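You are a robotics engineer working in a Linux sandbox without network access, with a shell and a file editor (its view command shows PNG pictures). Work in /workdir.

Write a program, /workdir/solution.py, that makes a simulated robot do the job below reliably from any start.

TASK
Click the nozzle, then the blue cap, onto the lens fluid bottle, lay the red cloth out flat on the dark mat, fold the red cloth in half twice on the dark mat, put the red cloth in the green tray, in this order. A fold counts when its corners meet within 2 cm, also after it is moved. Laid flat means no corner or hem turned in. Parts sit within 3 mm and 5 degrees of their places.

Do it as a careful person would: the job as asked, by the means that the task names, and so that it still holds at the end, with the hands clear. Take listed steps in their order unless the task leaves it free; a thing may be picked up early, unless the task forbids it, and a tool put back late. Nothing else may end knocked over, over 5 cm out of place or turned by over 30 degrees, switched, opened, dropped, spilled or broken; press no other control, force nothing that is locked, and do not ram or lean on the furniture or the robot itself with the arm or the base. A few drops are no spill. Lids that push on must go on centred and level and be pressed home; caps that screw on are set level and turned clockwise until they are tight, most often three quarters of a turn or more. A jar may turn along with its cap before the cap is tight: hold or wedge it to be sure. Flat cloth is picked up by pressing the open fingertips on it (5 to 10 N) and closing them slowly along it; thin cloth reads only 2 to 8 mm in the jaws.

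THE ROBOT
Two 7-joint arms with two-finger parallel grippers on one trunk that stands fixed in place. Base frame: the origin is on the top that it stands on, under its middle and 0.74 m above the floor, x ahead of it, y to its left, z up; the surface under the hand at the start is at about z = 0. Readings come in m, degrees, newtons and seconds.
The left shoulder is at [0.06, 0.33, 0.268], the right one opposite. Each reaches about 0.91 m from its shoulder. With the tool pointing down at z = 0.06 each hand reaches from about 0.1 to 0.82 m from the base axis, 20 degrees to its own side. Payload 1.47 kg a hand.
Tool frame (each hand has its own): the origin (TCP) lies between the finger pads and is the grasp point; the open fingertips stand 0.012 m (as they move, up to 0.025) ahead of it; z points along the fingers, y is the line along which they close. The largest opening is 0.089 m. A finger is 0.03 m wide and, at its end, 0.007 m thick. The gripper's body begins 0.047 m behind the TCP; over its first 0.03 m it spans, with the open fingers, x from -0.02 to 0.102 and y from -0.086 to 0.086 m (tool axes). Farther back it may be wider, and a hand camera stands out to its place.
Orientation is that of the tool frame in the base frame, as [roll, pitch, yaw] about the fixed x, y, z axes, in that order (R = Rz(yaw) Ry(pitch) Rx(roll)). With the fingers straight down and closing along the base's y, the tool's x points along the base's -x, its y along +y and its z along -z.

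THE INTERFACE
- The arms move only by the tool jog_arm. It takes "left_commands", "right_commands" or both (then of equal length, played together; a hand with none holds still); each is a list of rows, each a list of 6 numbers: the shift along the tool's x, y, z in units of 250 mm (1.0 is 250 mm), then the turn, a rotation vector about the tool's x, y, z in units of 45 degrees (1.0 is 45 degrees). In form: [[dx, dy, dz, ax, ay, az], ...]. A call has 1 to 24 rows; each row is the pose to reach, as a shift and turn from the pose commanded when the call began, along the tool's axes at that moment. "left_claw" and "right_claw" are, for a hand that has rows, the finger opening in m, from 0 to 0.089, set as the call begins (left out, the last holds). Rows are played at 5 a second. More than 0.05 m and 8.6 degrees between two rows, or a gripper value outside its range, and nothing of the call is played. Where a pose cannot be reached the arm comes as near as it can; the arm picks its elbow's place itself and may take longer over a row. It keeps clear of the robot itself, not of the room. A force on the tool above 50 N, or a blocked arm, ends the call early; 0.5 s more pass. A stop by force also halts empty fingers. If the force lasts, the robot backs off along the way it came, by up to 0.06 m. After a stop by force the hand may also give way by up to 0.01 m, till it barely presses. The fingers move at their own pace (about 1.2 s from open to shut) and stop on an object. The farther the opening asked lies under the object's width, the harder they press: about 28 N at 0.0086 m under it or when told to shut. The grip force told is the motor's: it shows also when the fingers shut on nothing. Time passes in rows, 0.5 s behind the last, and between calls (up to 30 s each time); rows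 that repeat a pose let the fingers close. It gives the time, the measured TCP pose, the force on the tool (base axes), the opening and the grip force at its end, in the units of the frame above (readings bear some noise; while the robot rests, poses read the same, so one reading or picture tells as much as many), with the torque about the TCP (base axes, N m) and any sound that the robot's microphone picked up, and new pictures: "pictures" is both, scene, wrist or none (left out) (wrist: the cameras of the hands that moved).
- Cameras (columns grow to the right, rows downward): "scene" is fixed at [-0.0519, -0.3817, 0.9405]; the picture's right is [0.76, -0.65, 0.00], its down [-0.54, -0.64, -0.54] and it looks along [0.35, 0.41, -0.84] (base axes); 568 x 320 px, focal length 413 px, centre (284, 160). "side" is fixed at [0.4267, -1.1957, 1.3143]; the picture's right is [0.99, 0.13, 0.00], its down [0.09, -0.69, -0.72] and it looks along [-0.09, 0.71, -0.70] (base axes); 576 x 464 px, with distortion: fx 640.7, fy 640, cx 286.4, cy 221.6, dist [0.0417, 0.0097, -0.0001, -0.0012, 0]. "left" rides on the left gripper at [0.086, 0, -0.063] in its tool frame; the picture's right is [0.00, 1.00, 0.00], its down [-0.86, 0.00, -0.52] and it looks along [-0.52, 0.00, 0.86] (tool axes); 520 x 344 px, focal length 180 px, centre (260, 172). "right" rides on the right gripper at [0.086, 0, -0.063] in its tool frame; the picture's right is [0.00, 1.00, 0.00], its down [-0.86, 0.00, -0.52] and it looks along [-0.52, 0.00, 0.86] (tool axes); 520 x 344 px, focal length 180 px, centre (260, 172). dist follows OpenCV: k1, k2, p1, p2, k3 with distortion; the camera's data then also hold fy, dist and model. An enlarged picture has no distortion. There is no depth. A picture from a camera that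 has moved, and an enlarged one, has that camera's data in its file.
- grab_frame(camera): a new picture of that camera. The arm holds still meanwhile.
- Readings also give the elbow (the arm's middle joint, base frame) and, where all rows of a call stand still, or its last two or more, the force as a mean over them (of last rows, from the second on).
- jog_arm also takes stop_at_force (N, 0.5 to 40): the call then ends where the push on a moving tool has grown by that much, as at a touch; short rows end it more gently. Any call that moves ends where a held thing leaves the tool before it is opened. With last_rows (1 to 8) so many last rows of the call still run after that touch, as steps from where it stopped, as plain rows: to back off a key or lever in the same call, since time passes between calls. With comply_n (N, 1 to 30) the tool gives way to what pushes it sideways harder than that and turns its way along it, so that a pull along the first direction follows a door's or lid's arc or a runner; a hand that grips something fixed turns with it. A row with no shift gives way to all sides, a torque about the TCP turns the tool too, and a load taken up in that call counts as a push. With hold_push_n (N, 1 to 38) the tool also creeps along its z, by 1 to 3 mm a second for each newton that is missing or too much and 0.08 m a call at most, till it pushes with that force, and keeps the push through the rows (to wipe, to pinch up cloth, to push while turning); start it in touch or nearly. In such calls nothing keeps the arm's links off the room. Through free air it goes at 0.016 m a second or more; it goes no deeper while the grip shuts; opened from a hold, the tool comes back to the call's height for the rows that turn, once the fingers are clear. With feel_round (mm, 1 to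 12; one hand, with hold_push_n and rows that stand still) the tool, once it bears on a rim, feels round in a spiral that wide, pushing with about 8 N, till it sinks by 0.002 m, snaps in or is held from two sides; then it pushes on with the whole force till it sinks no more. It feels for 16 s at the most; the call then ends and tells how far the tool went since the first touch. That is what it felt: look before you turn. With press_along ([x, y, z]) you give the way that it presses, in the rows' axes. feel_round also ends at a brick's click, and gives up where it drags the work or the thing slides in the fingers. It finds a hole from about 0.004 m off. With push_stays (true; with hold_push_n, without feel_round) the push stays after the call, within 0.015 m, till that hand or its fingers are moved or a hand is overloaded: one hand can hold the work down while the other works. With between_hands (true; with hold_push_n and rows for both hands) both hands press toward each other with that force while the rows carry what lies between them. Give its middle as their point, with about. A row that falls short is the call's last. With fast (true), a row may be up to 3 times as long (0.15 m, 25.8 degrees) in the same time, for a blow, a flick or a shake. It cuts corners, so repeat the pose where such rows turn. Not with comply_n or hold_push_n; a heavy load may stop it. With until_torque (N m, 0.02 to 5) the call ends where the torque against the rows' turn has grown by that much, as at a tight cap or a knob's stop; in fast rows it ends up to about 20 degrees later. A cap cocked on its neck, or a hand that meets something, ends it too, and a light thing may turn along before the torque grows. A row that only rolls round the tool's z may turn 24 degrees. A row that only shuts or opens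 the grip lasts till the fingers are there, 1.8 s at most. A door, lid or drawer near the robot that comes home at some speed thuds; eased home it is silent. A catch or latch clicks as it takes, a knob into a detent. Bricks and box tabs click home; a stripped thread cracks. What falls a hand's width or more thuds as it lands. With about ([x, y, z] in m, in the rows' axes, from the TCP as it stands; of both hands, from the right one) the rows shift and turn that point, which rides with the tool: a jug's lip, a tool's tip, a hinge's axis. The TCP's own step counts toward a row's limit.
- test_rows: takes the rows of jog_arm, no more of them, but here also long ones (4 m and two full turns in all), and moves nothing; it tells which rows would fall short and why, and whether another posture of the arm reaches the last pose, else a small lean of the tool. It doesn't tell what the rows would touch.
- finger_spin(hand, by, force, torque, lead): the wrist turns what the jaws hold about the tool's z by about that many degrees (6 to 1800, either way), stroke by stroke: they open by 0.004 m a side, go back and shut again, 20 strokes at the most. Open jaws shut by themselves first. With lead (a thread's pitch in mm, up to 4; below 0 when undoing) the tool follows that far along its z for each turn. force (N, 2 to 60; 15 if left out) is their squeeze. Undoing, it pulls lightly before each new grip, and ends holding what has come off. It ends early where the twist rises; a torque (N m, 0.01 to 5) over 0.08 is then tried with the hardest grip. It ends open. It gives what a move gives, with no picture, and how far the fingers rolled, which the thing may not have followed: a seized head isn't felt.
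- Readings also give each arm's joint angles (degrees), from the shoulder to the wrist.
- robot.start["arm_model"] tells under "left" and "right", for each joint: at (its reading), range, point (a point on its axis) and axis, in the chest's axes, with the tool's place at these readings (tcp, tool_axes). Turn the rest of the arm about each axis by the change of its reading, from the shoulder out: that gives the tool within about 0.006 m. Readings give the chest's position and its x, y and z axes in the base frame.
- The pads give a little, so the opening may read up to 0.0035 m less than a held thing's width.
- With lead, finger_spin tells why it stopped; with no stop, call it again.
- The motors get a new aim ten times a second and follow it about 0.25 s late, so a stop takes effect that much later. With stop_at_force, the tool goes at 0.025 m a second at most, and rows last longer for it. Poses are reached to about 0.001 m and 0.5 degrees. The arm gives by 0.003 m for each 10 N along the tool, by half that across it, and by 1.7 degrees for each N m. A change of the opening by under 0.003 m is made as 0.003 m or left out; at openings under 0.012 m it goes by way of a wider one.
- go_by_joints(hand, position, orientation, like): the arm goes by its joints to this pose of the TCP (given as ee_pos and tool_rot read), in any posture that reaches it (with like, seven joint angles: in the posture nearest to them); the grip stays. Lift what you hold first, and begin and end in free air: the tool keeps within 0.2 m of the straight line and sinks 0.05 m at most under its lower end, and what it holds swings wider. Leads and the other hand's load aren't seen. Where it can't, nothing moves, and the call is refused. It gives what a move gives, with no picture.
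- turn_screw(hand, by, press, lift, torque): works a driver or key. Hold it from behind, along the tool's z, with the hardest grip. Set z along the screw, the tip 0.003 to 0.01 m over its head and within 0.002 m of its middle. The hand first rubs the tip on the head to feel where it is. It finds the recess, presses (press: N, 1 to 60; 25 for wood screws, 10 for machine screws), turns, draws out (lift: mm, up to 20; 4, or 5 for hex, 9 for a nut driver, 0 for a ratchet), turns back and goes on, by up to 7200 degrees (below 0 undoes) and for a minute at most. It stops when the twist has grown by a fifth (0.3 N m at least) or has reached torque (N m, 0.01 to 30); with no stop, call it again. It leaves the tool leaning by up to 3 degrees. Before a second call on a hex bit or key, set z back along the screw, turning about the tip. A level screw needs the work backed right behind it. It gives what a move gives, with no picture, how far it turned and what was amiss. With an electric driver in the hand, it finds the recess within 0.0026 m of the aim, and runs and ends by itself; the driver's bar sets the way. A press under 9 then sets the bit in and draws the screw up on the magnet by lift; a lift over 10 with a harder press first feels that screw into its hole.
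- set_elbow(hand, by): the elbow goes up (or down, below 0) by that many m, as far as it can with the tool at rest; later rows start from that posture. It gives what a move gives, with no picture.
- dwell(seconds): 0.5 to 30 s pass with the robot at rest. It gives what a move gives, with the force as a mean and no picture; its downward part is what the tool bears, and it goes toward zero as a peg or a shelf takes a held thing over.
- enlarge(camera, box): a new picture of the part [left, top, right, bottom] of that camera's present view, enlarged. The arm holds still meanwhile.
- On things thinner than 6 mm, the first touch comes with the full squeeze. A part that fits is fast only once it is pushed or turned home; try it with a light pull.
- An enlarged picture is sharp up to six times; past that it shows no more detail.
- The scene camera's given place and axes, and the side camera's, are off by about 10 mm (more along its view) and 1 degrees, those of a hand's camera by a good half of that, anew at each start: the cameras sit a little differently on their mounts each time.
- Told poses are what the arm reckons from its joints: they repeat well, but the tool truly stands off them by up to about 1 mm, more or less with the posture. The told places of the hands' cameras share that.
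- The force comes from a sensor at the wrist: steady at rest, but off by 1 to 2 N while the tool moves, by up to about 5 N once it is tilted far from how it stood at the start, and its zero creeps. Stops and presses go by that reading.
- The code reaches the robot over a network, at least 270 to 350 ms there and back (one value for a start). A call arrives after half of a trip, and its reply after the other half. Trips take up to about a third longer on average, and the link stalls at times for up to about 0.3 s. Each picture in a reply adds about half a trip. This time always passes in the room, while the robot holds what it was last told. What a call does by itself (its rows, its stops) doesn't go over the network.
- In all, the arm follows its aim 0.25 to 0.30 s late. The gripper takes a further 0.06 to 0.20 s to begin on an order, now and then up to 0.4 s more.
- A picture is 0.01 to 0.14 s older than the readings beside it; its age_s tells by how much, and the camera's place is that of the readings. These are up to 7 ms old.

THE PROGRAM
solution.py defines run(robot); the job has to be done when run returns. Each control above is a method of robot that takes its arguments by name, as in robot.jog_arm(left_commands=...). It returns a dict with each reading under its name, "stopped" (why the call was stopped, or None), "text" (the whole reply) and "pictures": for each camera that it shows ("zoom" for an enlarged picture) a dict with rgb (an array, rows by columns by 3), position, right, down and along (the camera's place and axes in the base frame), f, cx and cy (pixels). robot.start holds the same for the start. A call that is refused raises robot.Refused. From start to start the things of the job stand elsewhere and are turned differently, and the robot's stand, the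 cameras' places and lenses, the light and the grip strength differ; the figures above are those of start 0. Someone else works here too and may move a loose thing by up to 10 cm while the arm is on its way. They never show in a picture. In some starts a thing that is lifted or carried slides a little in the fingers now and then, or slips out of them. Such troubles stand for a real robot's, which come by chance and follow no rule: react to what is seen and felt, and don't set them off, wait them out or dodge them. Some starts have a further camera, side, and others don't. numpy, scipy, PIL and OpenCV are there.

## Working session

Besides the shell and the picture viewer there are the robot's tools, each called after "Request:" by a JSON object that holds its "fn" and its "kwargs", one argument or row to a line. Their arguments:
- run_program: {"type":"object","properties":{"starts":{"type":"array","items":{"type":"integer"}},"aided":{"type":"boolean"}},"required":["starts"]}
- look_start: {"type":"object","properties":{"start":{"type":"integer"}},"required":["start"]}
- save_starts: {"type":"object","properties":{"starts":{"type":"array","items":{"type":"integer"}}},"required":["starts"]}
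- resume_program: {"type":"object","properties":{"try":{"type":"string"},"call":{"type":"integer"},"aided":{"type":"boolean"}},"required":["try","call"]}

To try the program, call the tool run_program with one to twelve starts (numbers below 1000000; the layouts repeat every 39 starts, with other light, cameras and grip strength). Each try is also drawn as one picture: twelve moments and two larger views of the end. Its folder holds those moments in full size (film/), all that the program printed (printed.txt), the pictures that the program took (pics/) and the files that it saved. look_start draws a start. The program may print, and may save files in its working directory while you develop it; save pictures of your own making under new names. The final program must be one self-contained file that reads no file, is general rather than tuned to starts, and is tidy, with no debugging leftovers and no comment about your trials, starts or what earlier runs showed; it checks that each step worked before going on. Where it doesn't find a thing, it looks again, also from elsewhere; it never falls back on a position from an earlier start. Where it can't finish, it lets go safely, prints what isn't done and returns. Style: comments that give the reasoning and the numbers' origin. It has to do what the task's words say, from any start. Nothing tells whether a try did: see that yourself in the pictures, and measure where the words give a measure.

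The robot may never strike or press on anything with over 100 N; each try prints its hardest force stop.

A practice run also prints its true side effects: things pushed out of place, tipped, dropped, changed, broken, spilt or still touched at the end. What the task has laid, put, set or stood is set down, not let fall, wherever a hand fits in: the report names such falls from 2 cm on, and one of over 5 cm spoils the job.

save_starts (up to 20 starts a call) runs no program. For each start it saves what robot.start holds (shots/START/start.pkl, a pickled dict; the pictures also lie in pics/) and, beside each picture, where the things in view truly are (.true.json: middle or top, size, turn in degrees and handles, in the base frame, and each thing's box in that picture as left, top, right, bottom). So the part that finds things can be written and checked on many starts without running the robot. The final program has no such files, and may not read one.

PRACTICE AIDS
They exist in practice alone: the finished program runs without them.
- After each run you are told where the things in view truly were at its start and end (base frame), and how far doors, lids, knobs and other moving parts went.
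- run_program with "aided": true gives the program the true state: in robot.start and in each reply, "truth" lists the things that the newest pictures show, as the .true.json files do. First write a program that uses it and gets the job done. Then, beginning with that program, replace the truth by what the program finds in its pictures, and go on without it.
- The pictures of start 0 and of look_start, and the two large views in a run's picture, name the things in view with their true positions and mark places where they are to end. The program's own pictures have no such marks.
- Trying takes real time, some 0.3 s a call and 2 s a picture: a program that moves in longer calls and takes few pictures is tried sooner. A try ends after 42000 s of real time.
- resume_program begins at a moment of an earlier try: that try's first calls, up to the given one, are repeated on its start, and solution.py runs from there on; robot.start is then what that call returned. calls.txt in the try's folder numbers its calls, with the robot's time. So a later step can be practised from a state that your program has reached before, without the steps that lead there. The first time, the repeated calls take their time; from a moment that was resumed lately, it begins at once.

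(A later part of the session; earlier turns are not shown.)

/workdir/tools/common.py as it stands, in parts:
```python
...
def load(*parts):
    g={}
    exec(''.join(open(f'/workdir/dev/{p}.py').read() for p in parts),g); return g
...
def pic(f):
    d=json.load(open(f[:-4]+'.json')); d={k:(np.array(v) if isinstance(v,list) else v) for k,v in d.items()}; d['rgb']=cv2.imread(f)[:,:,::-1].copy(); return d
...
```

```bash
cd /workdir && cat dev/flatten.py dev/devtools.py dev/aid.py dev/aid2.py dev/aid3.py dev/r8.py
```

```text
def grips_at(shape, tip, toward):
    """Places to pinch a tip, each with the azimuth of the ridge that the jaws will raise; the best first."""
    arms = sorted(tip.arms, key=lambda arm: -arm @ toward)
    if 72 < tip.angle < 108 and tip.chance > 0.3:
        # A square corner is taken just inside one hem, best with the ridge along the line that will be
        # pulled taut; a tab stays under the outer finger, which later draws the ridge out again.
        grips = [(tip.xy + along * 0.013 + across * 0.031, azimuth(-along)) for along, across in (arms, arms[::-1])]
        grips = [grip for grip in grips if shape.depth(grip[0]) > 0.007]
        if grips:
            return grips
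    # Otherwise go in toward the bulk of the cloth nearby: a crease made close to a corner stays as a dog-ear.
    cloth = shape.plan.place(np.argwhere(shape.mask)[::5, ::-1])
    inward = unit(cloth[np.linalg.norm(cloth - tip.xy, axis=1) < 0.06].mean(axis=0) - tip.xy)
    if tip.angle > 140:
        return [(tip.xy + inward * 0.031, azimuth(inward) + 90 + turn) for turn in (0, 30, -30)]
    return [(tip.xy + inward * 0.045, azimuth(-inward) + turn) for turn in (0, 35, -35)]


def pair_worth(shape, a, b):
    """How well two tips promise to open the cloth. Best are the two ends of one hem."""
    length, worth = dist(a.xy, b.xy), 0.0
    for tip, other in ((a, b), (b, a)):
        aside = np.degrees(np.arccos(np.clip(max(arm @ unit(other.xy - tip.xy) for arm in tip.arms), -1, 1)))
        worth += tip.chance * np.interp(aside, (12, 35), (2.0, 1.0))
    # Tips farther apart than a hem is long would fold the cloth to a triangle.
    return worth + np.interp(length, (0.15, 0.27, 0.305, 0.33), (0.0, 1.0, 1.0, -0.5 if shape.area < 0.4 * SIDE ** 2 else -2.5))


def hem_pairs(shape, corner):
    """(worth, corner, point) for points part of the way along a corner's two hems.

    Hung from such a pair, the cloth lets the corner's other hem fall straight, which brings out the next corner.
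    """
    for way, length in itertools.product((1, -1), (0.17, 0.2, 0.145)):
        along = shape.follow(corner, way)
        beyond = along[np.linalg.norm(shape.line[along] - corner.xy, axis=1) > length]
        if len(beyond):
            point = Tip(shape, beyond[0])
            point.angle, point.chance = 180, 0.0
            point.k = "h"  #DEV
            # Of a heap, hardly any other tip is what it seems.
            yield 2 * corner.chance + 8 * min(shape.straight_run(corner, way), 0.15) - 3 * abs(length - 0.17) \
                + (0.7 if shape.area < 0.4 * SIDE ** 2 else -0.4), corner, point


class Flattener(ClothWork):
    """Lays the cloth out flat on the mat."""

    def __init__(self, bench):
        super().__init__(bench)
        self.random = np.random.default_rng(0)
        self.last_held, self.missed, self.last_area, self.chanciness = [], [], 0.0, 0.0
        # The flat cloth is to lie as far right as tray and bottle allow, for the right arm's reach.
        mat = self.room.mat
        for y in np.arange(max(mat.middle[1] - 0.06, 0.10), mat.middle[1] + 0.08, 0.01):
            sheet = Rectangle((0.41, y), 0, (SIDE + 0.08, SIDE))
            hem = np.linspace(*sheet.corners()[2:], 9)
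            if self.room.tray.outside(hem).min() > 0.04 and sheet.outside(self.room.things["bottle"]) > 0.07:
                break
        self.place = sheet.middle

    def lay_flat(self):
        """Spread the cloth by its best corners until it lies open, then sweep out what is left."""
        swept, pulls = [], 0
        for _ in range(ROUNDS):
            shape = self.view(tag="flat")
            on_mat = self.room.mat.outside(shape.line).max() < 0 < self.room.tray.outside(shape.line).min() - 0.005
            lies_open = shape.area > 0.8 * SIDE ** 2 and shape.sides.min() > 0.22 and shape.missing.max() < 0.03
            if on_mat and lies_open:
                faults = self.faults(shape)
                LOG("FAULTS", [(round(1000 * f[0]), f[1], f[2]) for f in faults if f[0] > 0.008])  #DEV
                if self.sweep_worst(shape, faults, swept):
                    continue
                # A corner that was once turned in keeps a slight curl, which shortens its lane.
                if max(faults)[0] < 0.014:
                    if pulls < 2 and self.square_up(shape):
                        pulls += 1
                        continue
                    return shape
            # What sweeping leaves is folded under. A large flap falls open when the cloth hangs; a
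            # small one has set, and has to come to the top.
            stuck = shape.area < self.last_area + 0.03 * SIDE ** 2
            turn_over = on_mat and lies_open and (stuck or shape.area > 0.97 * SIDE ** 2)
            plan = self.plan_spread(shape, stuck, turn_over)
            swept, pulls, self.last_held, self.last_area = [], 0, [], 0.0 if turn_over else shape.area
            if plan:
                self.spread(*plan)
            else:
                self.fetch(shape)
        raise Failed("the cloth would not lie flat")

    def fetch(self, shape):
        """Lift the cloth by one tip, so that it unfolds by its weight, and draw it out on the mat."""
        options = []
        for tip in shape.tips:
            worth = tip.chance + 0.2 * self.random.random()
            for xy, ridge in grips_at(shape, tip, tip.arms[0])[:2]:
                for hand in HANDS:
                    for yaw in (ridge, ridge + 180):
                        pose = astride(hand, xy, yaw)
                        # In the end the cloth trails behind the hand as it lay, with the same face up.
                        last = pose.yaw + wrap(azimuth(-self.DRAW[hand]) - azimuth(tip.inward))
                        twist = abs(last - arm_azimuth(hand, self.place))
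                        if self.grip_room({hand: pose}) > 0:
                            cost = np.linalg.norm(pose.lean) / 30 + max(twist - 100, 0) / 200 + arm_radius(hand, xy)
                            options.append((worth - cost - 30 * strain({hand: pose}), hand, pose, last))
        if not options:
            raise Failed("the cloth shows no tip to take it by")
        _, hand, pose, last = max(options, key=lambda option: option[0])
        mark(self, [pose.xy], "fetch " + hand[0])  #DEV
        if self.pinch({hand: pose}):
            self.draw_out(hand, last)
        else:
            self.withdraw([hand])

    DRAW = {"left": heading(80), "right": heading(-80)}     # each hand draws toward its own side

    def draw_out(self, hand, yaw):
        """Carry the cloth, hanging from one hand, to the other side of the mat and draw it back across."""
        bench, way = self.bench, self.DRAW[hand]
        held = bench.aim[hand].but(lean=(0, 0))
        yaw = np.clip(yaw, *(arm_azimuth(hand, self.place) + np.array([-125, 125])))
        middle = self.room.mat.middle
        ends = [Pose(self.place + way * 0.15 + (-0.05, 0.03 + aside), 0.03, yaw) for aside in np.arange(0, 0.08, 0.01)]
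        end = max(ends, key=lambda end: min(self.room.margin({hand: within_reach(hand, end.but(xy=end.xy + way * 0.02))}), 0.008)).xy
        start = end - way * 0.335
        start[1] = np.clip(start[1], middle[1] - 0.13, bench.parking["left"].xy[1] - 0.22)
        # Hanging by a corner the cloth is 0.41 m long; from 0.54 m it clears the bottle.
        high = [held.but(z=0.25), held.but(z=0.54), Pose((held.xy + start) / 2, 0.54, (held.yaw + yaw) / 2),
                Pose(start, 0.48, yaw)]
        bench.move({hand: [within_reach(hand, pose) for pose in high]}, rest=5)
        low = [Pose(start + way * 0.01, 0.40, yaw)] + [Pose(end + way * run, z, yaw) for run, z in ((-0.025, 0.07), (0.005, 0.045), (0, 0.03))]
        bench.move({hand: [within_reach(hand, pose) for pose in low]}, speed=0.15)
        self.unpinch([hand], way)
        self.room.things["cloth"] = self.place

    def plan_spread(self, shape, stuck, turn_over):
        """The most promising pair of tips that the two hands can take, with the way to carry them."""
        offers = [(pair_worth(shape, a, b), a, b) for a, b in itertools.combinations(shape.tips, 2)]
        offers += [pair for tip in shape.tips if tip.chance > 0.4 and not turn_over for pair in hem_pairs(shape, tip)]
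        pairs = []
        for worth, a, b in offers:
            # The same two tips again would only bring the same result.
            again = sum(min(dist(xy, a.xy), dist(xy, b.xy)) < 0.07 for xy in self.last_held) == 2
            missed = sum(min(dist(xy, a.xy), dist(xy, b.xy)) < 0.05 for xy in self.missed)
            if dist(a.xy, b.xy) > 0.12 and worth > 0:
                pairs.append((worth + self.chanciness * self.random.random() - 2.0 * (again and stuck) - missed, a, b))
        self.chanciness = min(self.chanciness + 0.1, 0.5)
        for _, a, b in sorted(pairs, key=lambda pair: -pair[0])[:12]:
            ways = [*self.ways_to_hang(shape, a, b, turn_over), *self.ways_to_hang(shape, b, a, turn_over)]
            if ways:
                LOG("PAIR", a.k, b.k, round(dist(a.xy, b.xy), 2), "worth %.2f" % _, "over", turn_over)  #DEV
                return max(ways, key=lambda option: option[0])[1:]
        return None

    def stances(self, shape, hand, tip, toward):
        """(cost, pose) for the ways in which a hand can stand on a tip."""
        for rank, (xy, ridge) in enumerate(grips_at(shape, tip, toward)):
            for flip, lean in itertools.product((0, 180), (0, 12)):
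                # Hands that stand close have to lean away from each other.
                pose = astride(hand, xy, ridge + flip, heading(ridge) * lean * np.sign(heading(ridge) @ toward))
                if self.grip_room({hand: pose}) > 0.002:
                    yield rank / 200 + flip / 90000 + np.linalg.norm(pose.lean) / 1500, pose

    def ways_to_hang(self, shape, left, right, turn_over):
        """Workable ways (score, grips, path, direction of the lay) for these tips in these hands."""
        line = unit(left.xy - right.xy)
        if abs(wrap(90 - azimuth(line))) > 115:
            return
        stances = itertools.product(self.stances(shape, "left", left, -line), self.stances(shape, "right", right, line))
        grips = ((a + b, dict(zip(HANDS, poses))) for (a, b), poses in
                 sorted((tuple(zip(*pair)) for pair in stances), key=lambda pair: sum(pair[0])))
        for cost, poses in itertools.islice((grip for grip in grips if self.grip_room(grip[1]) > 0.002), 6):
            # Drawn on the way that it already trails, the cloth keeps the same face up.
            middle, turn = midpoint(poses), wrap(90 - bearing(poses))
            way = 1 if ((middle - shape.middle) @ heading(-turn) > -0.02) != turn_over else -1
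            hang = np.array([0.225 if way > 0 else self.room.mat.middle[0] + 0.18, self.place[1]])
            # Off the mat the cloth goes up first, to pass over the bottle.
            shares = np.linspace(0, 1, 7) ** (1 if self.room.mat.outside(shape.middle) < 0 else 2.2)
            path = [carried(upright(poses), middle + (hang - middle) * t, z, turn * t)
                    for t, z in zip(shares, (0.14, 0.25, 0.36, 0.38, 0.38, 0.38, 0.38))]
            # Near the end of its range a wrist stops turning along, and the cloth twists instead.
            twist = 0.0
            for step, share in zip(path, shares):
                for hand, limits in (("left", (-150, 140)), ("right", (-105, 190))):
                    free, middle_yaw = step[hand].yaw, arm_azimuth(hand, step[hand].xy)
                    yaw = free + (np.clip(free, *limits) - free) * min(1, 3 * share)
                    step[hand].yaw = np.clip(yaw, middle_yaw - 163, middle_yaw + 163)
                    twist = max(twist, abs(step[hand].yaw - free))
            steps = [poses] + [eased(step) for step in path]
            halfway = [{hand: a[hand].toward(b[hand], 0.5) for hand in HANDS} for a, b in zip(steps, steps[1:])]
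            room = min(self.path_room(path), *(self.room.margin(step) + 0.005 for step in halfway))
            if room > 0.002:
                room = min(room, 0.01) + min(self.path_room(self.lay_path(path[-1], way, self.place[1])[-1:]), 0) / 2
                yield room - (abs(turn) + 10 * twist) / 30000 - cost, poses, path, way

    @staticmethod
    def lay_path(poses, way, y):
        """The cloth hangs 0.245 m long; drawing it 0.04 m farther than that pulls it straight."""
        return [carried(upright(poses), np.array([midpoint(poses)[0] + way * run, y]), z)
                for run, z in ((0.02, 0.31), (0.245, 0.07), (0.29, 0.045), (0.285, 0.03))]

    def pull_taut(self):
        """Part the hands until the cloth between them pulls with 2 N, then ease off."""
        bench = self.bench
        poses = dict(bench.aim)
        middle, z = midpoint(poses), poses["left"].z
        # Grips on opposite corners are 0.35 m apart; a pull along that line would skew the weave.
        bench.move(carried(poses, middle, z, wider=0.34 - width(poses)), speed=0.025, stop_at_force=2)
        return carried(poses, middle, z, wider=width(bench.aim) - 0.005 - width(poses))

    def spread(self, poses, path, way):
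        """Hang the cloth from two tips, pull them apart and draw it down flat across the mat."""
        bench = self.bench
        mark(self, [p.xy for p in poses.values()], "way %d" % way)  #DEV
        held = self.pinch(poses)
        self.missed = [] if len(held) == 2 else self.missed + [poses[hand].xy for hand in HANDS if hand not in held]
        if len(held) < 2:
            return self.unpinch(HANDS)
        bench.move(by_hand(path))
        taut = self.pull_taut()
        held = self.holding(HANDS)
        LOG("TAUT %.3f" % width(taut), held)  #DEV
        if len(held) < 2:
            for hand in HANDS:
                if hand not in held:
                    bench.park(hand)
            for hand in held:
                self.draw_out(hand, bench.aim[hand].yaw)
            return
        bench.move(taut, rest=5)
        lays = [self.lay_path(taut, way, self.place[1] + aside) for aside in np.arange(0, 0.09, 0.01)]
        lay = max(lays, key=lambda lay: min(self.path_room(lay[1:]), 0.008))
        bench.move(by_hand(lay), speed=0.15)
        self.last_held = [bench.aim[hand].xy for hand in HANDS]
        self.unpinch(HANDS, (way, 0))
        self.room.things["cloth"] = midpoint(lay[-1]) - (way * 0.11, 0)

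    def faults(self, shape):
        """(shortfall, side, share) for the lanes along both hems and the middle, toward each side."""
        return [(SIDE - np.ptp(shape.span(*shape.lane(side, share))), side, share)
                for side in range(4) for share in (0.02, 0.5, 0.98)]

    def sweep_worst(self, shape, faults, swept):
        """Sweep along the lane that falls shortest, unless that has proved of no use. True if it swept."""
        options = []
        for shortfall, side, share in faults:
            start, end = shape.lane(side, share)
            # The fault lies at the end where the outline falls back, or else where the shading is uneven.
            cut = dist(start, end) - shape.span(start, end)[1]
            start, end = shape.lane(side, np.clip(share, 0.06, 0.94))
            way = unit(end - start)
            rough = shape.roughness(end - way * 0.08, end - way * 0.006)
            in_vain = [was for xy, along, was in swept if was < shortfall + 0.004
                       and dist(xy, end) < 0.06 and (along @ way > 0.7 or shortfall > 0.014)]
            if shortfall > 0.008 and not in_vain and sum(was < shortfall + 0.004 for _, _, was in swept[-2:]) < 2:
                options.append((shortfall + 2 * cut + rough / 50, shortfall, start, end))
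        for _, shortfall, start, end in sorted(options, key=lambda option: -option[0]):
            way = unit(end - start)
            # The finger starts behind the free edge of anything that is folded back, and runs out past the hem.
            if len(swept) < 5 and self.sweep(start + way * 0.045, end - way * (shortfall + 0.035), start + way * (SIDE + 0.012)):
                swept.append((end, way, shortfall))
                return True
        return False

    def sweep(self, pin, start, end):
        """Hold the cloth down with one hand and slide the other's fingertips over it. False if they can't."""
        bench, way, options = self.bench, unit(end - start), []
        for hand in HANDS:
            for lean, side, turn in np.ndindex(3, 2, 4):
                poses = {hand: by_fingertips(hand, start, azimuth(way) + 90 + 180 * side, way * 12 * lean),
                         OTHER[hand]: by_fingertips(OTHER[hand], pin, azimuth(way) + 90 * turn)}
                last = within_reach(hand, poses[hand].but(xy=poses[hand].xy + end - start))
                room = min(self.grip_room(poses), self.grip_room({**poses, hand: last}))
                options.append((min(room, 0.015) - strain(poses), room, hand, poses, last))
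        _, room, hand, poses, last = max(options, key=lambda option: option[0])
        LOG("SWEEP room %.3f" % room, hand, start, end)  #DEV
        if room < 0:
            return False
        mark(self, [start, end], "sweep")  #DEV
        self.hover(poses)
        self.set_on(poses, 0.012)
        bench.stay([OTHER[hand]], 3, hold_push_n=8)
        bench.stay([hand], 2, hold_push_n=3)
        bench.move({hand: last.but(z=bench.aim[hand].z)}, speed=0.04, rest=1, hold_push_n=3)
        self.withdraw(HANDS)
        return True

    def square_up(self, shape):
        """Pull the shorter diagonal out: a woven cloth keeps a skew, which would part the folded corners."""
        diagonals = np.linalg.norm(shape.corners[:2] - shape.corners[2:], axis=1)
        LOG("SKEW", diagonals)  #DEV
        if np.ptp(diagonals) < 0.006:
            return False
        ends = shape.corners[int(np.argmin(diagonals))::2]
        for a, b in (ends, ends[::-1]):
            way = unit(b - a)
            if self.sweep(a + way * 0.04, b - way * 0.04, b + way * (np.ptp(diagonals) / 2 + 0.006 - 0.04)):
                return True
        return False

# ---------------------------------------------------------------- dev only
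import time, json, pickle, traceback
np.set_printoptions(precision=4, suppress=True, linewidth=200)
_LOG=open('log.txt','w'); _T0=time.time()
def LOG(*a): print(*a,file=_LOG,flush=True)
def extra(r):
    return ' / '.join(l for l in r['text'].split('\n') if not l.startswith(('time','left_','right_','chest')) and 'joints allow' not in l)
class Spy:
    """wraps robot: logs each call, keeps truth"""
    def __init__(s,robot):
        s._r=robot; s.start=robot.start; s.Refused=robot.Refused; s.truth={}; s.n=0; s._t(robot.start)
    def _t(s,r):
        for t in r.get('truth') or []: s.truth[t['name']]=t
    def __getattr__(s,name):
        f=getattr(s._r,name)
        def g(**kw):
            r=f(**kw); s._t(r); s.n+=1
            if name in ('jog_arm','go_by_joints','dwell','set_elbow'):
                hs=[h for h in HANDS if h+'_commands' in kw or kw.get('hand')==h] or HANDS
                o={k:v for k,v in kw.items() if not k.endswith('commands') and k not in ('like','orientation','position')}
                LOG(f"  #{s.n} {name} t{r['time']} real{time.time()-_T0:.0f}",o,*[f"| {h[0]} n{len(kw.get(h+'_commands',[]))} {r[h+'_ee_pos']} F{r[h+'_contact_force']} w{r[h+'_grip_width']} g{r[h+'_grasp_force']} J{[round(j) for j in r[h+'_joint angles']]}" for h in hs],extra(r)[:260])
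            return r
        return g
def truecloth(a,tag=''):
    a.note(a.robot.grab_frame(camera='scene')) if 'red cloth' not in a.robot.truth or tag!='nopic' else None
    t=a.robot.truth['red cloth']; LOG(tag,'CLOTH',t['own_corners'],'open',t['lies_open'],'top',t['top_z']); return np.array(t['own_corners'])
def project(pic,P):
    d=np.asarray(P,float)-pic['position']; z=d@pic['along']
    return np.stack([pic['cx']+pic['f']*(d@pic['right'])/z, pic['cy']+pic['f']*(d@pic['down'])/z],-1)
def snap(a,cam,P=None,zoom=1,name=None):
    pic=a.note(a.robot.grab_frame(camera=cam))['pictures'][cam]
    if P is not None:
        u,v=project(pic,P); H,W=pic['rgb'].shape[:2]; w,h=W/zoom,H/zoom
        l=np.clip(u-w/2,0,W-w); t=np.clip(v-h/2,0,H-h)
        pic=a.robot.enlarge(camera=cam,box=[int(l),int(t),int(l+w),int(t+h)])['pictures']['zoom']
    if name: cv2.imwrite(f'v_{name}.png',pic['rgb'][:,:,::-1])
    return pic
def variant(robot):
    return int(abs(robot.start['right_ee_pos'][0]*1e4+robot.start['left_ee_pos'][1]*1e4))

class Var:
    def __init__(s): s.rng=np.random.default_rng(0); s.now={}
    def pick(s,name,opts):
        v=opts[int(s.rng.integers(len(opts)))]; s.now[name]=v; LOG('PICK',name,v); return v
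V=Var(); DATA=[]; COUNT=[0]
def spread_of(C): return max(dist(a,b) for a in C for b in C)
def truth(w,tag,shot=False):
    b=w.bench; pic=b.note(b.robot.grab_frame(camera='scene'))['pictures']['scene']; t=b.robot.truth['red cloth']; C=np.array(t['own_corners'])
    if shot:
        u,v=project(pic,(C.mean(0)+b.aim['right'].p)/2); l=np.clip(u-130,0,568-260); tp=np.clip(v-73,0,320-146)
        z=b.robot.enlarge(camera='scene',box=[int(l),int(tp),int(l+260),int(tp+146)])['pictures']['zoom']; cv2.imwrite(f's_{COUNT[0]:02d}_{tag}.jpg',z['rgb'][:,:,::-1])
    LOG('TRUTH',tag,C.tolist(),'open',t['lies_open'],'top',t['top_z'],'d',[round(dist(C[i],C[j])*1000) for i,j in ((0,1),(1,2),(2,3),(3,0),(0,2),(1,3))]); return C
def keep(w,hand,tag):
    b=w.bench; pic=b.picture(hand); DATA.append(dict(tag=tag,n=COUNT[0],pic=pic.data,mount=b.mounts[hand],truth=b.robot.truth['red cloth'],hand=hand,aim={h:(p.p,p.yaw,p.lean) for h,p in b.aim.items()}))
def label(w,sh,pic,hand,tag):
    b=w.bench; t=b.robot.truth['red cloth']; C=np.array(t['own_corners']); COUNT[0]+=1
    for tip in sh.tips:
        d=np.linalg.norm(C[:,:2]-tip.xy,axis=1); tip.k=int(np.argmin(d)) if d.min()<0.011 else None; tip.high=tip.k is not None and C[tip.k,2]>0.004
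    LOG('LOOK',COUNT[0],tag,'call',b.robot.n,'t',b.reading['time'],'area %.3f'%(sh.area/SIDE**2),'open',t['lies_open'],'top',t['top_z'],'sides',(sh.sides*1000).round(),'miss',(sh.missing*1000).round(),'d',[round(dist(C[i],C[j])*1000) for i,j in ((0,1),(1,2),(2,3),(3,0),(0,2),(1,3))],[(tp.k,round(tp.angle)) for tp in sh.tips],'box',(Rectangle.around(sh.line).size*1000).round(),'tray',b.robot.truth['green tray']['centre'][:2])
    DATA.append(dict(tag=tag,n=COUNT[0],pic=pic.data,mount=b.mounts[hand],truth=t,mid=sh.middle)); pickle.dump(DATA,open('data.pkl','wb'))
    im=np.ascontiguousarray(np.clip(sh.plan.rgb,0,255).astype(np.uint8)[::-1,:,::-1]); w=V; w.im=im; w.plan=sh.plan; w.name=f'v_{COUNT[0]:02d}{tag}.jpg'; sh.C=C
    for q in C: x,y=sh.plan.cell(q[:2]).astype(int); cv2.circle(im,(x,len(im)-1-y),3,(0,255,255),-1)
    cv2.putText(im,'%.2f'%t['lies_open'],(420,40),0,1.1,(255,255,255),2); cv2.imwrite(w.name,im)
def mark(w,pts,note=''):
    w=V
    for p in pts: x,y=w.plan.cell(p).astype(int); cv2.circle(w.im,(x,len(w.im)-1-y),8,(255,255,0),2)
    cv2.putText(w.im,note,(10,505),0,1.1,(255,255,255),2); cv2.imwrite(w.name,w.im)
def setup(robot,assemble=True):
    b=Bench(Spy(robot)); V.rng=np.random.default_rng(variant(robot)); b.survey(); r=b.room; T=b.robot.truth
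    pickle.dump((b.mounts,r.mat.middle,r.mat.yaw,r.mat.size),open('calib.pkl','wb'))
    if assemble:
        a=Assembler(b)
        for part in (NOZZLE,CAP): a.fit(part); check(a,'DONE')
        LOG('STAGE assembled',b.reading['time'])
    else: r.things['bottle']=np.array(T['lens fluid bottle']['centre'][:2])
    r.things['cloth']=r.mat.middle+(-0.1,-0.45); return b
ORDER=[None]
def true_now(w):
    b=w.bench; b.note(b.robot.grab_frame(camera='scene')); return b.robot.truth['red cloth']
def sort_corners(w,sh,poses):
    u=heading(bearing(poses)); e=-left_of(u); C=sh.C[:,:2]-midpoint(poses)
    if np.ptp(C@u)>0.2: ORDER[0]=sorted(range(4),key=lambda k:(C[k]@u<0,C[k]@e<0)); ORDER[1:]=[1]   # frontL backL frontR backR
    else:
        bottom=(ORDER[0][0],ORDER[0][2]); ORDER[0]=sorted(range(4),key=lambda k:(C[k]@e<0,(k not in bottom)==(C[k]@e>0))); ORDER[1:]=[2]  # outer front, inner front, ...
    LOG('OFF before',ORDER[1],'e',(C[ORDER[0]]@e*1000).round().astype(int).tolist(),'u',(C[ORDER[0]]@u*1000).round().astype(int).tolist())
def offsets(w,tag,way):
    t=true_now(w); C=np.array(t['own_corners'])[ORDER[0]]; b=w.bench; P=C[:,:2]-(b.aim['right'].xy if tag[0]=='c' else midpoint(b.aim))
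    sp=spread_of(C) if ORDER[1]==2 else max(dist(C[0],C[1]),dist(C[2],C[3]))
    LOG('OFF',tag,ORDER[1],'e',(P@way*1000).round().astype(int).tolist(),'u',(P@left_of(way)*1000).round().astype(int).tolist(),'z',(C[:,2]*1000).round().astype(int).tolist(),'top',t['top_z'],'spread',round(sp*1000))

NAMES={'bottle':'lens fluid bottle','nozzle':'white dropper nozzle','blue cap':'blue dropper cap'}
def tr(b,name):
    t=b.robot.truth.get(name); return t and (t['centre'],t['yaw'],t['tilt'])
SEEN=[]; DROPS={}
def saw(w,part,tag,close,sight):
    b=w.bench; t=b.robot.truth.get(NAMES[part.name]); n=len(SEEN); foot,share,axis=sight.foot,sight.share,sight.axis
    c=foot+axis*(0.037 if part.name=='bottle' else part.height/2)
    e=(c-t['centre'])*1000 if t else np.zeros(3); R=b.measured('right').R
    LOG('SAW',n,part.name,tag,'z%.2f'%close.position[2],'share %.2f %.2f'%(share,sight.score),'err',e.round(1),'axis',round(np.degrees(np.arccos(axis[2]))),round(azimuth(axis)),'true',t and t['tilt'])
    SEEN.append(dict(part=part.name,tag=tag,pic=close.data,mount=b.mounts['right'],truth=t,foot=foot,axis=axis,pose=(b.measured('right').p,R)))
    im=np.ascontiguousarray(close.rgb[:,:,::-1])
    for p in part.silhouette(close,foot,axis)[0][::3]: cv2.circle(im,tuple(np.rint(p).astype(int).tolist()),1,(0,0,255),-1)
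    cv2.imwrite(f'a_{n:03d}{tag}{share:.2f}.jpg',im)
def check(w,tag):
    b=w.bench; T=b.robot.truth
    if not T: LOG('CHECK',tag,'snaps',b.snaps); return
    b.note(b.robot.grab_frame(camera='right'))
    B=np.array(T[NAMES['bottle']]['centre'])*(1,1,0)
    LOG('CHECK',tag,'snaps',b.snaps,'B',B[:2],T[NAMES['bottle']]['tilt'],*[(((T[NAMES[n]]['centre']-B)*1000).round().tolist(),T[NAMES[n]]['tilt']) for n in ('nozzle','blue cap') if NAMES[n] in T])
def drop(w,part):
    """test only: let the part fall on the way"""
    if not DROPS.get(part.name): return
    DROPS[part.name]-=1; b=w.bench; rs=np.random.RandomState(variant(b.robot)+DROPS[part.name]+len(part.name)); a=b.aim['right']
    B=b.room.things['bottle']; xy=B+unit(np.array([.27,.03])-B)*.1
    b.move({'right':within_reach('right',a.but(xy=xy,z=.14,lean=heading(a.yaw)*rs.uniform(25,50)))}); b.stay(['right'],claw=.045); LOG('DROPPED')
def run(robot):
    out=[]
    try:
        b=setup(robot); fl=Flattener(b); fo=Folder(b); LOG('PLACE',fl.place)
        for cycle in range(CYCLES):
            if time.time()-_T0>LIMIT: break
            n0=COUNT[0]; sh=fl.lay_flat(); LOG('STAGE flat',COUNT[0]-n0); out.append('flat%d'%(COUNT[0]-n0))
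            closed=fo.fold_once(sh)
            if closed is None: LOG('STAGE fold1 none'); out.append('none1'); continue
            for k in range(3):
                sh=fo.view(tag='strip'); LOG('STAGE fold1'); front=None
                if not (0.115<sh.sides.min() and np.sort(sh.sides)[1]<0.17 and np.sort(sh.sides)[2]>0.26): out.append('badstrip'); break
                front=fo.fold_again(sh,closed)
                if front is not None: break
                LOG('STAGE fold2 none'); out.append('none2')
            if front is None: continue
            sh=fo.view(tag='packet'); LOG('STAGE fold2 spread %.0f'%(1000*spread_of(sh.C))); out.append('P%.0f'%(1000*spread_of(sh.C)))
            if sh.sides.max()>0.19: continue
            for goal in (0.085,None):
                if goal and b.room.tray.outside(sh.middle+front*(0.075+goal))<0.05: continue
                how=V.pick('how',('V','Sc','So','Sc','So')); ok=fo.to_tray(sh,front,how,goal)
                sh=fo.view(tag='moved' if goal else 'tray'); LOG('STAGE',how,ok,'spread %.0f'%(1000*spread_of(sh.C))); out.append(how+'%.0f'%(1000*spread_of(sh.C)))
            T=b.robot.truth['green tray']; b.room.tray=Rectangle(T['centre'][:2],T['yaw'],(0.222,0.222))
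    except (Failed,robot.Refused) as e: LOG('EXC',repr(e)[:300]); out.append('EXC')
    except Exception: LOG('EXC',traceback.format_exc()); out.append('BUG')
    print(*out)
CYCLES=3; LIMIT=1100; ROUNDS=11
```

```bash
cd /workdir && cat dev/assemble.py
```

```text
def leaning(point, yaw, lean, in_tool=(0, 0, 0.021)):
    """The pose, its fingers leant toward the camera's side, that brings a point of the tool to `point`.

    The usual point lies between the pads, 4 mm behind the fingertips.
    """
    pose = Pose(point, point[2], yaw, heading(yaw) * lean)
    p = pose.p - pose.R @ in_tool
    return pose.but(xy=p, z=p[2])


class Assembler:
    """Clicks the nozzle and the cap onto the bottle, with the right hand."""

    HAND = "right"
    LEANS = (0, -10, 10, -16, 16, -22, -28)     # close to its shoulder the arm can't point straight down
    FLATTEST = 68                               # leant further, the wrist would meet the table
    JAWS = 0.045                                # leaves 9 mm to each side of a part
    # Heights of a part's foot on the bottle: where it first bears, and where it sits once it has clicked.
    BEARS, SEAT = {NOZZLE: 0.073, CAP: 0.080}, {NOZZLE: 0.066, CAP: 0.078}

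    def __init__(self, bench):
        self.bench, self.room = bench, bench.room
        self.bottle, self.loose = BOTTLE, [NOZZLE, CAP]
        self.axes = {part.name: UP for part in (BOTTLE, NOZZLE, CAP)}
        self.heap, self.snaps = np.zeros((0, 4)), 0

    def zoom(self, picture, part, foot, spare):
        """An enlarged picture of the place of a part."""
        reach = part.radius + spare
        box = np.asarray(foot) + list(itertools.product((-reach, reach), (-reach, reach), (0, part.height)))
        return self.bench.close_up(self.HAND, picture, box, 0)

    def recognise(self, part, picture, xy):
        """Look closely for a part near xy; if it is there, note its place and its axis."""
        if not picture.shows(picture.project((*xy, 0)), 10):
            return False
        close = self.zoom(picture, part, (*xy, 0), 0.018)
        sight = part.find(close, xy, 0.012)
        saw(self, part, "find", close, sight)  #DEV
        # The white bottle shows less of an edge than the small parts, in glare or against its own shadow.
        if sight.share < (0.8 if part in self.loose else 0.58):
            return False
        axis, waist = sight.axis, sight.foot + part.rim / 2 * sight.axis
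        if part is CAP:
            # Its outline is the same either way round; only an end that faces the camera tells.
            facing = axis @ unit(close.position - waist)
            if abs(facing) > 0.35:
                axis = axis * np.sign(facing) * (-1 if part.is_open(close, waist, axis * np.sign(facing)) else 1)
            elif axis @ self.axes[part.name] < 0:
                axis = -axis
        self.room.things[part.name], self.axes[part.name] = waist[:2], axis
        return True

    def locate(self, part):
        """Find a part from high over the table, from one viewpoint after another."""
        last = [self.room.things[part.name]] if part.name in self.room.things else []
        views = [xy + (0.04, 0.02) for xy in last] + [(0.27, -0.1), (0.19, -0.17), (0.2, 0.06), (0.42, -0.2),
                                                      (0.3, -0.33), (0.42, 0.1), (0.35, 0.25), (0.27, -0.1)]
        for count, xy in enumerate(views):
            picture = self.bench.look(self.HAND, xy, 0.36, arm_azimuth(self.HAND, xy) - 15 * (count % 3))
            for spot in ([] if count else last) + spot_part(picture, part, self.room.mat)[:3]:
                if self.recognise(part, picture, spot):
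                    return self.note_cloth(picture, spot)
        raise Failed(f"the {part.name} is nowhere in sight")

    def note_cloth(self, picture, around):
        """Cover the crumpled cloth near a place with balls; it lies up to 55 mm high."""
        shape, balls = find_cloth(picture, around, 0.2, 0.003, 0.015), []
        if shape is not None:
            for xy in shape.plan.place(np.argwhere(shape.mask[::3, ::3])[:, ::-1] * 3):
                radius = np.clip(shape.depth(xy), 0.002, 0.028)
                balls.append([*xy, radius, radius])
        self.heap = np.reshape(balls, (-1, 4))

    def clearance(self, pose, spared):
        """The least room that the arm has at this pose and over it, with all but one part in its way."""
        things = [self.room.rim(), self.heap]
        for part in [self.bottle, *self.loose]:
            if part is not spared:
                things.append(post(self.room.things[part.name], part.height, part.radius))
        pads = np.array(list(itertools.product((-0.008, 0.008), np.array([-1, 1]) * (self.JAWS / 2 + 0.005), (0.016, 0.0, -0.02))))
        fingers = np.c_[pose.p + pads @ pose.R.T, 0.008 + 0.2 * (0.016 - pads[:, 2])]
        return min(self.room.arm_room(self.HAND, pose), self.room.arm_room(self.HAND, pose.but(z=0.16)),
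                   gap(np.vstack([fingers, body(self.HAND, pose)[1:]]), np.vstack(things)))

    def stance(self, point, lean, spared, turns=range(-150, 151, 10), **how):
        """(room, pose) for the turn of the wrist that leaves the most room at a point."""
        poses = [leaning(point, arm_azimuth(self.HAND, point) + turn, lean, **how) for turn in turns]
        rooms = [min(self.clearance(pose, spared), 0.02) - abs(turn) / 20000 for pose, turn in zip(poses, turns)]
        return max(rooms), poses[int(np.argmax(rooms))]

    def plan(self, part):
        """Poses for the part's place on the table and on the bottle; their lean is the same, so it stays upright."""
        options = []
        for lean in self.LEANS:
            # The fingertips stay 5 to 8 mm over the part's foot, clear of what it goes onto.
            z = (0.009 if part is NOZZLE else 0.012) + abs(lean) / 8000
            (a, grip), (b, seat) = (self.stance((*self.room.things[thing.name], foot + z), lean, thing)
                                    for thing, foot in ((part, 0), (self.bottle, self.BEARS[part])))
            options.append((min(a, b, 0.006) - abs(lean) / 10000, grip, seat))
            if options[-1][0] > 0.005:
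                break
        room, grip, seat = max(options, key=lambda option: option[0])
        LOG("PLAN %.3f" % room, grip.p, round(grip.yaw), grip.lean, seat.p, round(seat.yaw))  #DEV
        return grip, seat

    def centre_on(self, part, pose, z):
        """Hover over a part until it is seen twice at the same place; returns the pose shifted onto it, or None.

        The camera then stands alike to every part, so what error its mount still has cancels out.
        """
        axis = self.axes[part.name]
        for count in range(4):
            known = self.room.things[part.name]
            self.bench.move({self.HAND: pose.but(z=z)}, speed=0.15, rest=2)
            if not self.recognise(part, self.bench.picture(self.HAND), known) or self.axes[part.name] @ axis < 0.96:
                return None
            shift = self.room.things[part.name] - known
            pose = pose.but(xy=pose.xy + shift)
            if count and np.linalg.norm(shift) < 0.0015:
                return pose
        return None

    def settle(self, pose):
        """Go to a pose, and take out the millimetre by which the arm may miss it."""
        bench = self.bench
        if bench.move({self.HAND: pose}, speed=0.1, rest=2, stop_at_force=8):
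            bench.shift([self.HAND], pose.xy - bench.measured(self.HAND).xy, rest=1)
            return True
        return False

    def holds(self, part):
        return abs(self.bench.opening(self.HAND) - 2 * part.radius + 0.001) < 0.004

    def let_go(self):
        self.bench.stay([self.HAND], claw=self.JAWS)
        self.bench.move({self.HAND: self.bench.aim[self.HAND].but(z=0.165)}, speed=0.12)

    def grasp(self, part, grip):
        """Close the jaws on a part on the table; returns the pose in which that was done, or None."""
        self.bench.go(self.HAND, grip.but(z=CLEAR))
        self.bench.stay([self.HAND], claw=self.JAWS)
        grip = self.centre_on(part, grip, 0.13)
        if grip is not None and self.settle(grip):
            self.bench.stay([self.HAND], claw=0.0)
            if self.holds(part):
                return grip
        return self.let_go()

    def put_down(self, pose):
        """Carry what is held over to this pose, lower it till it touches, and let go."""
        bench = self.bench
        bench.move({self.HAND: [bench.aim[self.HAND].but(z=0.16), pose.but(z=0.16)]}, speed=0.15)
        if bench.move({self.HAND: pose.but(z=pose.z + 0.012)}, stop_at_force=6):
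            bench.move({self.HAND: pose.but(z=pose.z - 0.01)}, speed=0.008, stop_at_force=3)
        self.let_go()

    def stand_up(self, part):
        """Take a fallen part across its axis, tip it toward upright, and set it down on the empty mat. True if taken.

        The hand can tip it by some 95 degrees, and within 35 of upright it drops onto its foot. So a cap
        that is upside down is first laid on its side, and a part in a tight place is only moved.
        """
        xy, axis = self.room.things[part.name], self.axes[part.name]
        tilt = np.degrees(np.arccos(axis[2]))
        needed, options = 90 if tilt > 170 else tilt, []
        for way in range(0, 360, 30) if tilt > 170 else (0, 180):
            for lean in range(-25, 26, 5):
                # The lower corner of the fingertips comes to 2 mm over the table.
                z = 0.002 + 0.0035 + (0.011 + 0.008 * (lean < 0)) * np.sin(np.radians(abs(lean)))
                grip = leaning((*xy, max(z, 0.009)), wrist_yaw(self.HAND, xy, azimuth(axis) + way), lean, (-0.004, 0, 0.0215))
                turn = min(needed, self.FLATTEST - lean)
                turn = turn if needed - turn < 35 and (way == 0 or tilt > 170) else 0
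                options.append((min(self.clearance(grip, part), 0.002) + (turn - abs(lean) / 2) / 20000, grip, lean + turn, turn))
        room, grip, lean, turn = max(options, key=lambda option: option[0])
        # Leant this far, the hand has to point across the arm's way, or the wrist would sink to the table.
        places = self.room.mat.middle + list(itertools.product((0.06, 0.0), (-0.15, -0.08, 0)))
        spare, down = max((self.stance((*place, 0.012), lean, part, (-110, -90, -70, 70, 90, 110)) for place in places),
                          key=lambda option: option[0])
        LOG("STAND", round(tilt), room, grip.p, round(grip.yaw), lean, turn, spare, down.p, round(down.yaw))  #DEV
        if self.grasp(part, grip) is None:
            return False
        over = down.but(z=0.16, lean=(0, 0))
        self.bench.move({self.HAND: [grip.but(z=0.16), within_reach(self.HAND, over)]}, speed=0.15)
        if self.holds(part):
            self.put_down(down)
            self.room.things[part.name] = (down.p + down.R @ (0, 0, 0.021))[:2]
            self.axes[part.name] = down.R @ grip.R.T @ axis
        check(self, "stood")  #DEV
        self.bench.move({self.HAND: within_reach(self.HAND, self.bench.aim[self.HAND].but(z=CLEAR, lean=(0, 0)))})
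        return True

    def held_at(self, part, foot_in_tool, depths=(0,)):
        """Where in the tool's frame the camera sees the held part's foot."""
        pose = self.bench.measured(self.HAND)
        expected = pose.p + pose.R @ foot_in_tool
        close = self.zoom(self.bench.picture(self.HAND), part, expected, 0.008)
        ray = unit(expected - close.position)
        sight = max((part.match(close, expected + ray * depth, 0.008) for depth in depths), key=lambda sight: sight.score)
        saw(self, part, "held", close, sight)  #DEV
        return pose.R.T @ (sight.foot - pose.p)

    def bear_on(self, pose, slack):
        """Lower the hand till it meets something; returns how far over the pose's height that is."""
        bench = self.bench
        if self.settle(pose.but(z=pose.z + 0.02)):
            aim = bench.aim[self.HAND]
            # The touch alone makes the arm sag outward by 0.7 mm.
            aim = aim.but(xy=aim.xy - 0.0007 * heading(arm_azimuth(self.HAND, aim.xy)))
            bench.move({self.HAND: aim.but(z=pose.z - slack)}, speed=0.012, stop_at_force=3)
            bench.aim[self.HAND] = aim.but(z=bench.aim[self.HAND].z)
        return bench.aim[self.HAND].z - pose.z

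    def push(self, most, travel):
        """Push straight down in small steps, till a snap, a force or a travel is reached; then ease off.

        Under load the arm sags outward by 0.17 mm a newton, which would tip the part and drag the bottle.
        So each step aims inward by what is to come, and by what the last one has shown.
        """
        bench, hand, step = self.bench, self.HAND, 0.0012
        first, aim, snaps = bench.measured(hand), bench.aim[hand], bench.snaps
        unloaded, zero = aim, bench.force(hand)
        for _ in range(24):
            now, force = bench.measured(hand), bench.force(hand) - zero
            # The arm gives by 0.3 mm a newton; if it lags by much more, it is at the end of a joint.
            lag = unloaded.z - aim.z - (first.z - now.z) - 0.0003 * force[2]
            if bench.snaps > snaps or force[2] > most or now.z < first.z - travel or lag > 0.005:
                break
            # Sideways it gives by half as much.
            sag = now.xy - 0.00015 * force[:2] - first.xy
            aim = aim.but(xy=aim.xy - sag - heading(arm_azimuth(hand, aim.xy)) * 0.5 * step, z=aim.z - step)
            if not bench.play({hand: [aim]}):
                break
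        lowest = bench.measured(hand).z
        bench.play({hand: [unloaded.but(z=lowest + 0.0003)] * 2})
        bench.aim[hand] = bench.measured(hand)
        return lowest

    def put_on(self, part, grip, seat):
        """Take the part from the table and push it onto the bottle. True if it was left there."""
        grip = self.grasp(part, grip)
        if grip is None:
            return False
        # The jaws have centred the part between them, so where it is seen sideways is the camera's error.
        # That near, its error in depth shows too.
        seen = self.held_at(part, grip.R.T @ ((*self.room.things[part.name], 0) - grip.p), np.arange(-2, 3) * 0.003)
        high = seat.z + 0.05
        self.bench.move({self.HAND: [grip.but(z=high), seat.but(z=high)]}, speed=0.15)
        drop(self, part)  #DEV
        seat = self.centre_on(self.bottle, seat, high) if self.holds(part) else None
        if seat is not None and dist(self.held_at(part, seen), seen) < 0.0015:
            over = self.bear_on(seat.but(xy=seat.xy - seat.R[:2, 1] * seen[1]), 0.006)
            check(self, "bears %.4f" % over)  #DEV
            if self.holds(part) and -0.005 < over < 0.008:
                # Beyond some 25 N the part slides in the pads.
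                self.push(22, over + 0.009)
                check(self, "pushed")  #DEV
                self.let_go()
                return True
        if self.holds(part):
            self.put_down(grip)
        else:
            self.let_go()
        return False

    def press_home(self, part):
        """Feel how far over its seat the part is; unless it has clicked home, press harder than any click needs.

        On the nozzle the fingertips stand to both sides of the spout's step; on the cap they are shut.
        """
        bench, hand, xy = self.bench, self.HAND, self.room.things["bottle"]
        stances = ((*self.stance((*xy, self.BEARS[NOZZLE] + 0.009), lean, self.bottle), lean) for lean in self.LEANS)
        _, pose, lean = max(stances, key=lambda stance: min(stance[0], 0.006) - abs(stance[2]) / 10000)
        # A leaning hand presses with the lower corner of its fingertips.
        pose = leaning((*xy, self.SEAT[part] + part.profile[2, 0]), pose.yaw, lean, (-0.013 * np.sign(lean), 0, FINGERTIP))
        bench.move({hand: pose.but(z=0.165)}, speed=0.15, claw=self.JAWS)
        pose = self.centre_on(self.bottle.carrying(part, self.SEAT[part]), pose, 0.165)
        if pose is None:
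            return None
        bench.stay([hand], claw=0.021 if part is NOZZLE else 0.0)
        over = self.bear_on(pose, 0.004)
        check(self, "top %.4f" % over)  #DEV
        if -0.0025 < over < 0.015 and (over > 0.0015 or bench.snaps == self.snaps):
            if part is NOZZLE:
                # Nearer to the step, the fingertips can't slide off the skirt's edge.
                bench.stay([hand], claw=0.0165)
            over = self.push(39, over + 0.003) + 0.0007 - pose.z
            check(self, "pressed %.4f" % over)  #DEV
        self.let_go()
        return over

    def secure(self, part, grip, seat):
        """Press the part till it has clicked and sits at its height; one that has jammed is taken off again."""
        over = None
        for _ in range(3):
            over = self.press_home(part)
            if over is None:
                self.locate(self.bottle)
            elif over < -0.0025 or (over < 0.0025 and self.bench.snaps > self.snaps):
                break
        if over is not None and over > 0.0025:
            place = self.room.things["bottle"] - seat.R[:2, 2] * 0.021
            self.bench.move({self.HAND: seat.but(xy=place, z=0.165)}, speed=0.15)
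            if self.settle(seat.but(xy=place)):
                self.bench.stay([self.HAND], claw=0.0)
            self.put_down(grip) if self.holds(part) else self.let_go()
        return over is not None and abs(over) < 0.0025

    def fit(self, part):
        """Click one part onto the bottle."""
        for _ in range(20):
            for thing in (self.bottle, *self.loose[::-1]):
                self.locate(thing)
            if self.axes[part.name][2] < 0.9:
                # The view from near by may correct how the part lies, which asks for another grip.
                any(self.axes[part.name][2] > 0.9 or self.stand_up(part) for _ in range(3))
                continue
            self.snaps = self.bench.snaps
            poses = self.plan(part)
            if self.put_on(part, *poses) and self.secure(part, *poses):
                self.bottle = self.bottle.carrying(part, self.SEAT[part])
                self.loose.remove(part)
                del self.room.things[part.name]
                return
        raise Failed(f"the {part.name} would not click onto the bottle")
```

```bash
cd /workdir && cat tools/common.py && ls runs/039_start9/pics | head -30 && grep -h CALIB runs/03[3-9]*/log.txt | cut -c1-70 | head -60; ls runs | wc -l; df -h /workdir | tail -1
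```

```text
import json,glob,os,pickle,sys,numpy as np,cv2
def load(*parts):
    g={}
    exec(''.join(open(f'/workdir/dev/{p}.py').read() for p in parts),g); return g
def truth(s):
    T={}
    for f in glob.glob(f'/workdir/shots/{int(s)%39}/pics/*.true.json'):
        for q in json.load(open(f))['things']: T.setdefault(q['name'],q)
    return T
def pic(f):
    d=json.load(open(f[:-4]+'.json')); d={k:(np.array(v) if isinstance(v,list) else v) for k,v in d.items()}; d['rgb']=cv2.imread(f)[:,:,::-1].copy(); return d
def surveys():
    for d in sorted(glob.glob('/workdir/runs/0[123]*')):
        if not os.path.exists(d+'/calib.pkl'): continue
        fs=[f for f in sorted(glob.glob(d+'/pics/0*_right.png')) if not os.path.basename(f).startswith('000')][:3]
        if len(fs)==3: yield d,int(d.split('start')[-1]),pickle.load(open(d+'/calib.pkl','rb'))[:4],fs
000_left.json
000_left.png
000_right.json
000_right.png
000_scene.json
000_scene.png
000_side.json
000_side.png
004_right.json
004_right.png
006_right.json
006_right.png
009_right.json
009_right.png
013_left.json
013_left.png
015_left.json
015_left.png
018_left.json
018_left.png
023_right.json
023_right.png
027_right.json
027_right.png
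029_right.json
029_right.png
032_right.json
032_right.png
034_right.json
034_right.png
CALIB 0.09285507720657193 [0.4055 0.23  ] [0.4484 0.4979] {'left': arr
CALIB 0.1539270812769331 [0.3545 0.2287] [0.4455 0.4953] {'left': arra
CALIB 0.10862538067157862 [0.3559 0.1292] [0.4495 0.4993] {'left': arr
CALIB 0.09317505432274586 [0.4057 0.2303] [0.4487 0.4985] {'left': arr
CALIB 0.10269633675832779 [0.4033 0.1313] [0.4512 0.5015] {'left': arr
CALIB 0.0910446488957497 [0.4035 0.1807] [0.4499 0.4997] {'left': arra
CALIB 0.08726888417705325 [0.4045 0.081 ] [0.4479 0.4976] {'left': arr
CALIB 0.11638142162273724 [0.4058 0.1298] [0.4499 0.4996] {'left': arr
CALIB 0.08680688997964836 [0.4039 0.1805] [0.4486 0.4982] {'left': arr
CALIB 0.09242345397847807 [0.406  0.2309] [0.4491 0.4992] {'left': arr
CALIB 0.09948340821523366 [0.3567 0.1803] [0.4483 0.4981] {'left': arr
CALIB 0.09270918142023987 [0.4062 0.1803] [0.4477 0.4973] {'left': arr
CALIB 0.0907177414793432 [0.405  0.2299] [0.4477 0.4975] {'left': arra
CALIB 0.11180992790557909 [0.4052 0.1314] [0.4507 0.5013] {'left': arr
CALIB 0.13082499582299079 [0.3557 0.1811] [0.4526 0.5025] {'left': arr
CALIB 0.10597583045830739 [0.4047 0.1801] [0.4476 0.4978] {'left': arr
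CALIB 0.09938186222933787 [0.3549 0.2292] [0.4474 0.4968] {'left': arr
CALIB 0.09597607234007599 [0.3551 0.1302] [0.4478 0.4978] {'left': arr
CALIB 0.13060582471463889 [0.4063 0.2296] [0.4525 0.502 ] {'left': arr
CALIB 0.11068349866724692 [0.4045 0.1802] [0.4483 0.4979] {'left': arr
CALIB 0.09766165038198626 [0.405  0.0795] [0.4502 0.5006] {'left': arr
CALIB 0.08396896674311094 [0.4054 0.1302] [0.449  0.4988] {'left': arr
CALIB 0.11084068936919245 [0.4044 0.1799] [0.4491 0.4992] {'left': arr
CALIB 0.11137150451335387 [0.4039 0.231 ] [0.4508 0.5008] {'left': arr
CALIB 0.10420982649205435 [0.356  0.2297] [0.4497 0.4998] {'left': arr
CALIB 0.08084022923540601 [0.3549 0.2298] [0.45   0.4998] {'left': arr
CALIB 0.16862579784849174 [0.355  0.2293] [0.4452 0.4943] {'left': arr
CALIB 0.1210095117742398 [0.3553 0.1294] [0.4501 0.4998] {'left': arra
CALIB 0.10762970778355196 [0.353 0.232] [0.4536 0.5044] {'left': array
CALIB 0.09005611332056995 [0.3538 0.23  ] [0.45   0.5003] {'left': arr
CALIB 0.09611008285063072 [0.3554 0.2296] [0.4486 0.4976] {'left': arr
CALIB 0.08894337560019672 [0.355  0.2313] [0.4492 0.4995] {'left': arr
CALIB 0.09876918872700458 [0.4031 0.1798] [0.4485 0.4985] {'left': arr
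CALIB 0.10316439308811942 [0.4045 0.1802] [0.4482 0.4989] {'left': arr
CALIB 0.09573077622994575 [0.4054 0.0802] [0.4499 0.4998] {'left': arr
CALIB 0.09558960969353747 [0.4053 0.1797] [0.45   0.4999] {'left': arr
CALIB 0.10743347442279472 [0.3559 0.2294] [0.4492 0.4991] {'left': arr
CALIB 0.0712853816360246 [0.3549 0.2296] [0.4494 0.4992] {'left': arra
CALIB 0.10368508097217055 [0.4039 0.2304] [0.4484 0.498 ] {'left': arr
CALIB 0.0820090141081926 [0.4057 0.1803] [0.4493 0.4993] {'left': arra
CALIB 0.1210095117742398 [0.3553 0.1294] [0.4501 0.4998] {'left': arra
CALIB 0.08454764442338458 [0.4052 0.2296] [0.4489 0.4988] {'left': arr
CALIB 0.10564679441518354 [0.3539 0.2301] [0.4501 0.5005] {'left': arr
CALIB 0.11761430818001757 [0.4056 0.2289] [0.4506 0.4999] {'left': arr
CALIB 0.08557557514568526 [0.404  0.1799] [0.4481 0.4985] {'left': arr
CALIB 0.09801125623862816 [0.4048 0.1806] [0.4487 0.4989] {'left': arr
CALIB 0.09338814647640448 [0.356  0.1798] [0.4494 0.4997] {'left': arr
CALIB 0.07143120675501252 [0.8298 0.0996] [1.2978 0.6627] {'left': arr
182
/dev/vda        252G  5.9G   76G   8% /
```

```bash
cd /workdir && cat > tools/t_mat.py <<'E'
import sys; sys.path.insert(0,'/workdir/tools')
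from common import *
g=load('motion','vision'); 
d=sys.argv[1]
fs=[f for f in sorted(glob.glob(d+'/pics/0*.png')) if not os.path.basename(f).startswith('000')][:6]
P=[g['Picture'](pic(f)) for f in fs]
m=g['find_mat'](P); print(m.middle,m.size,m.yaw)
ims=[g['Plan'](p,(0.05,-0.35),(0.75,0.65),0.004) for p in P]
cv2.imwrite('/workdir/views/s.png',np.hstack([np.clip(i.rgb*i.seen[...,None],0,255).astype(np.uint8)[::-1,:,::-1] for i in ims]))
E
python3 tools/t_mat.py runs/039_start9
```

```text
[0.438 0.148] [0.504 0.572] 0.0
```

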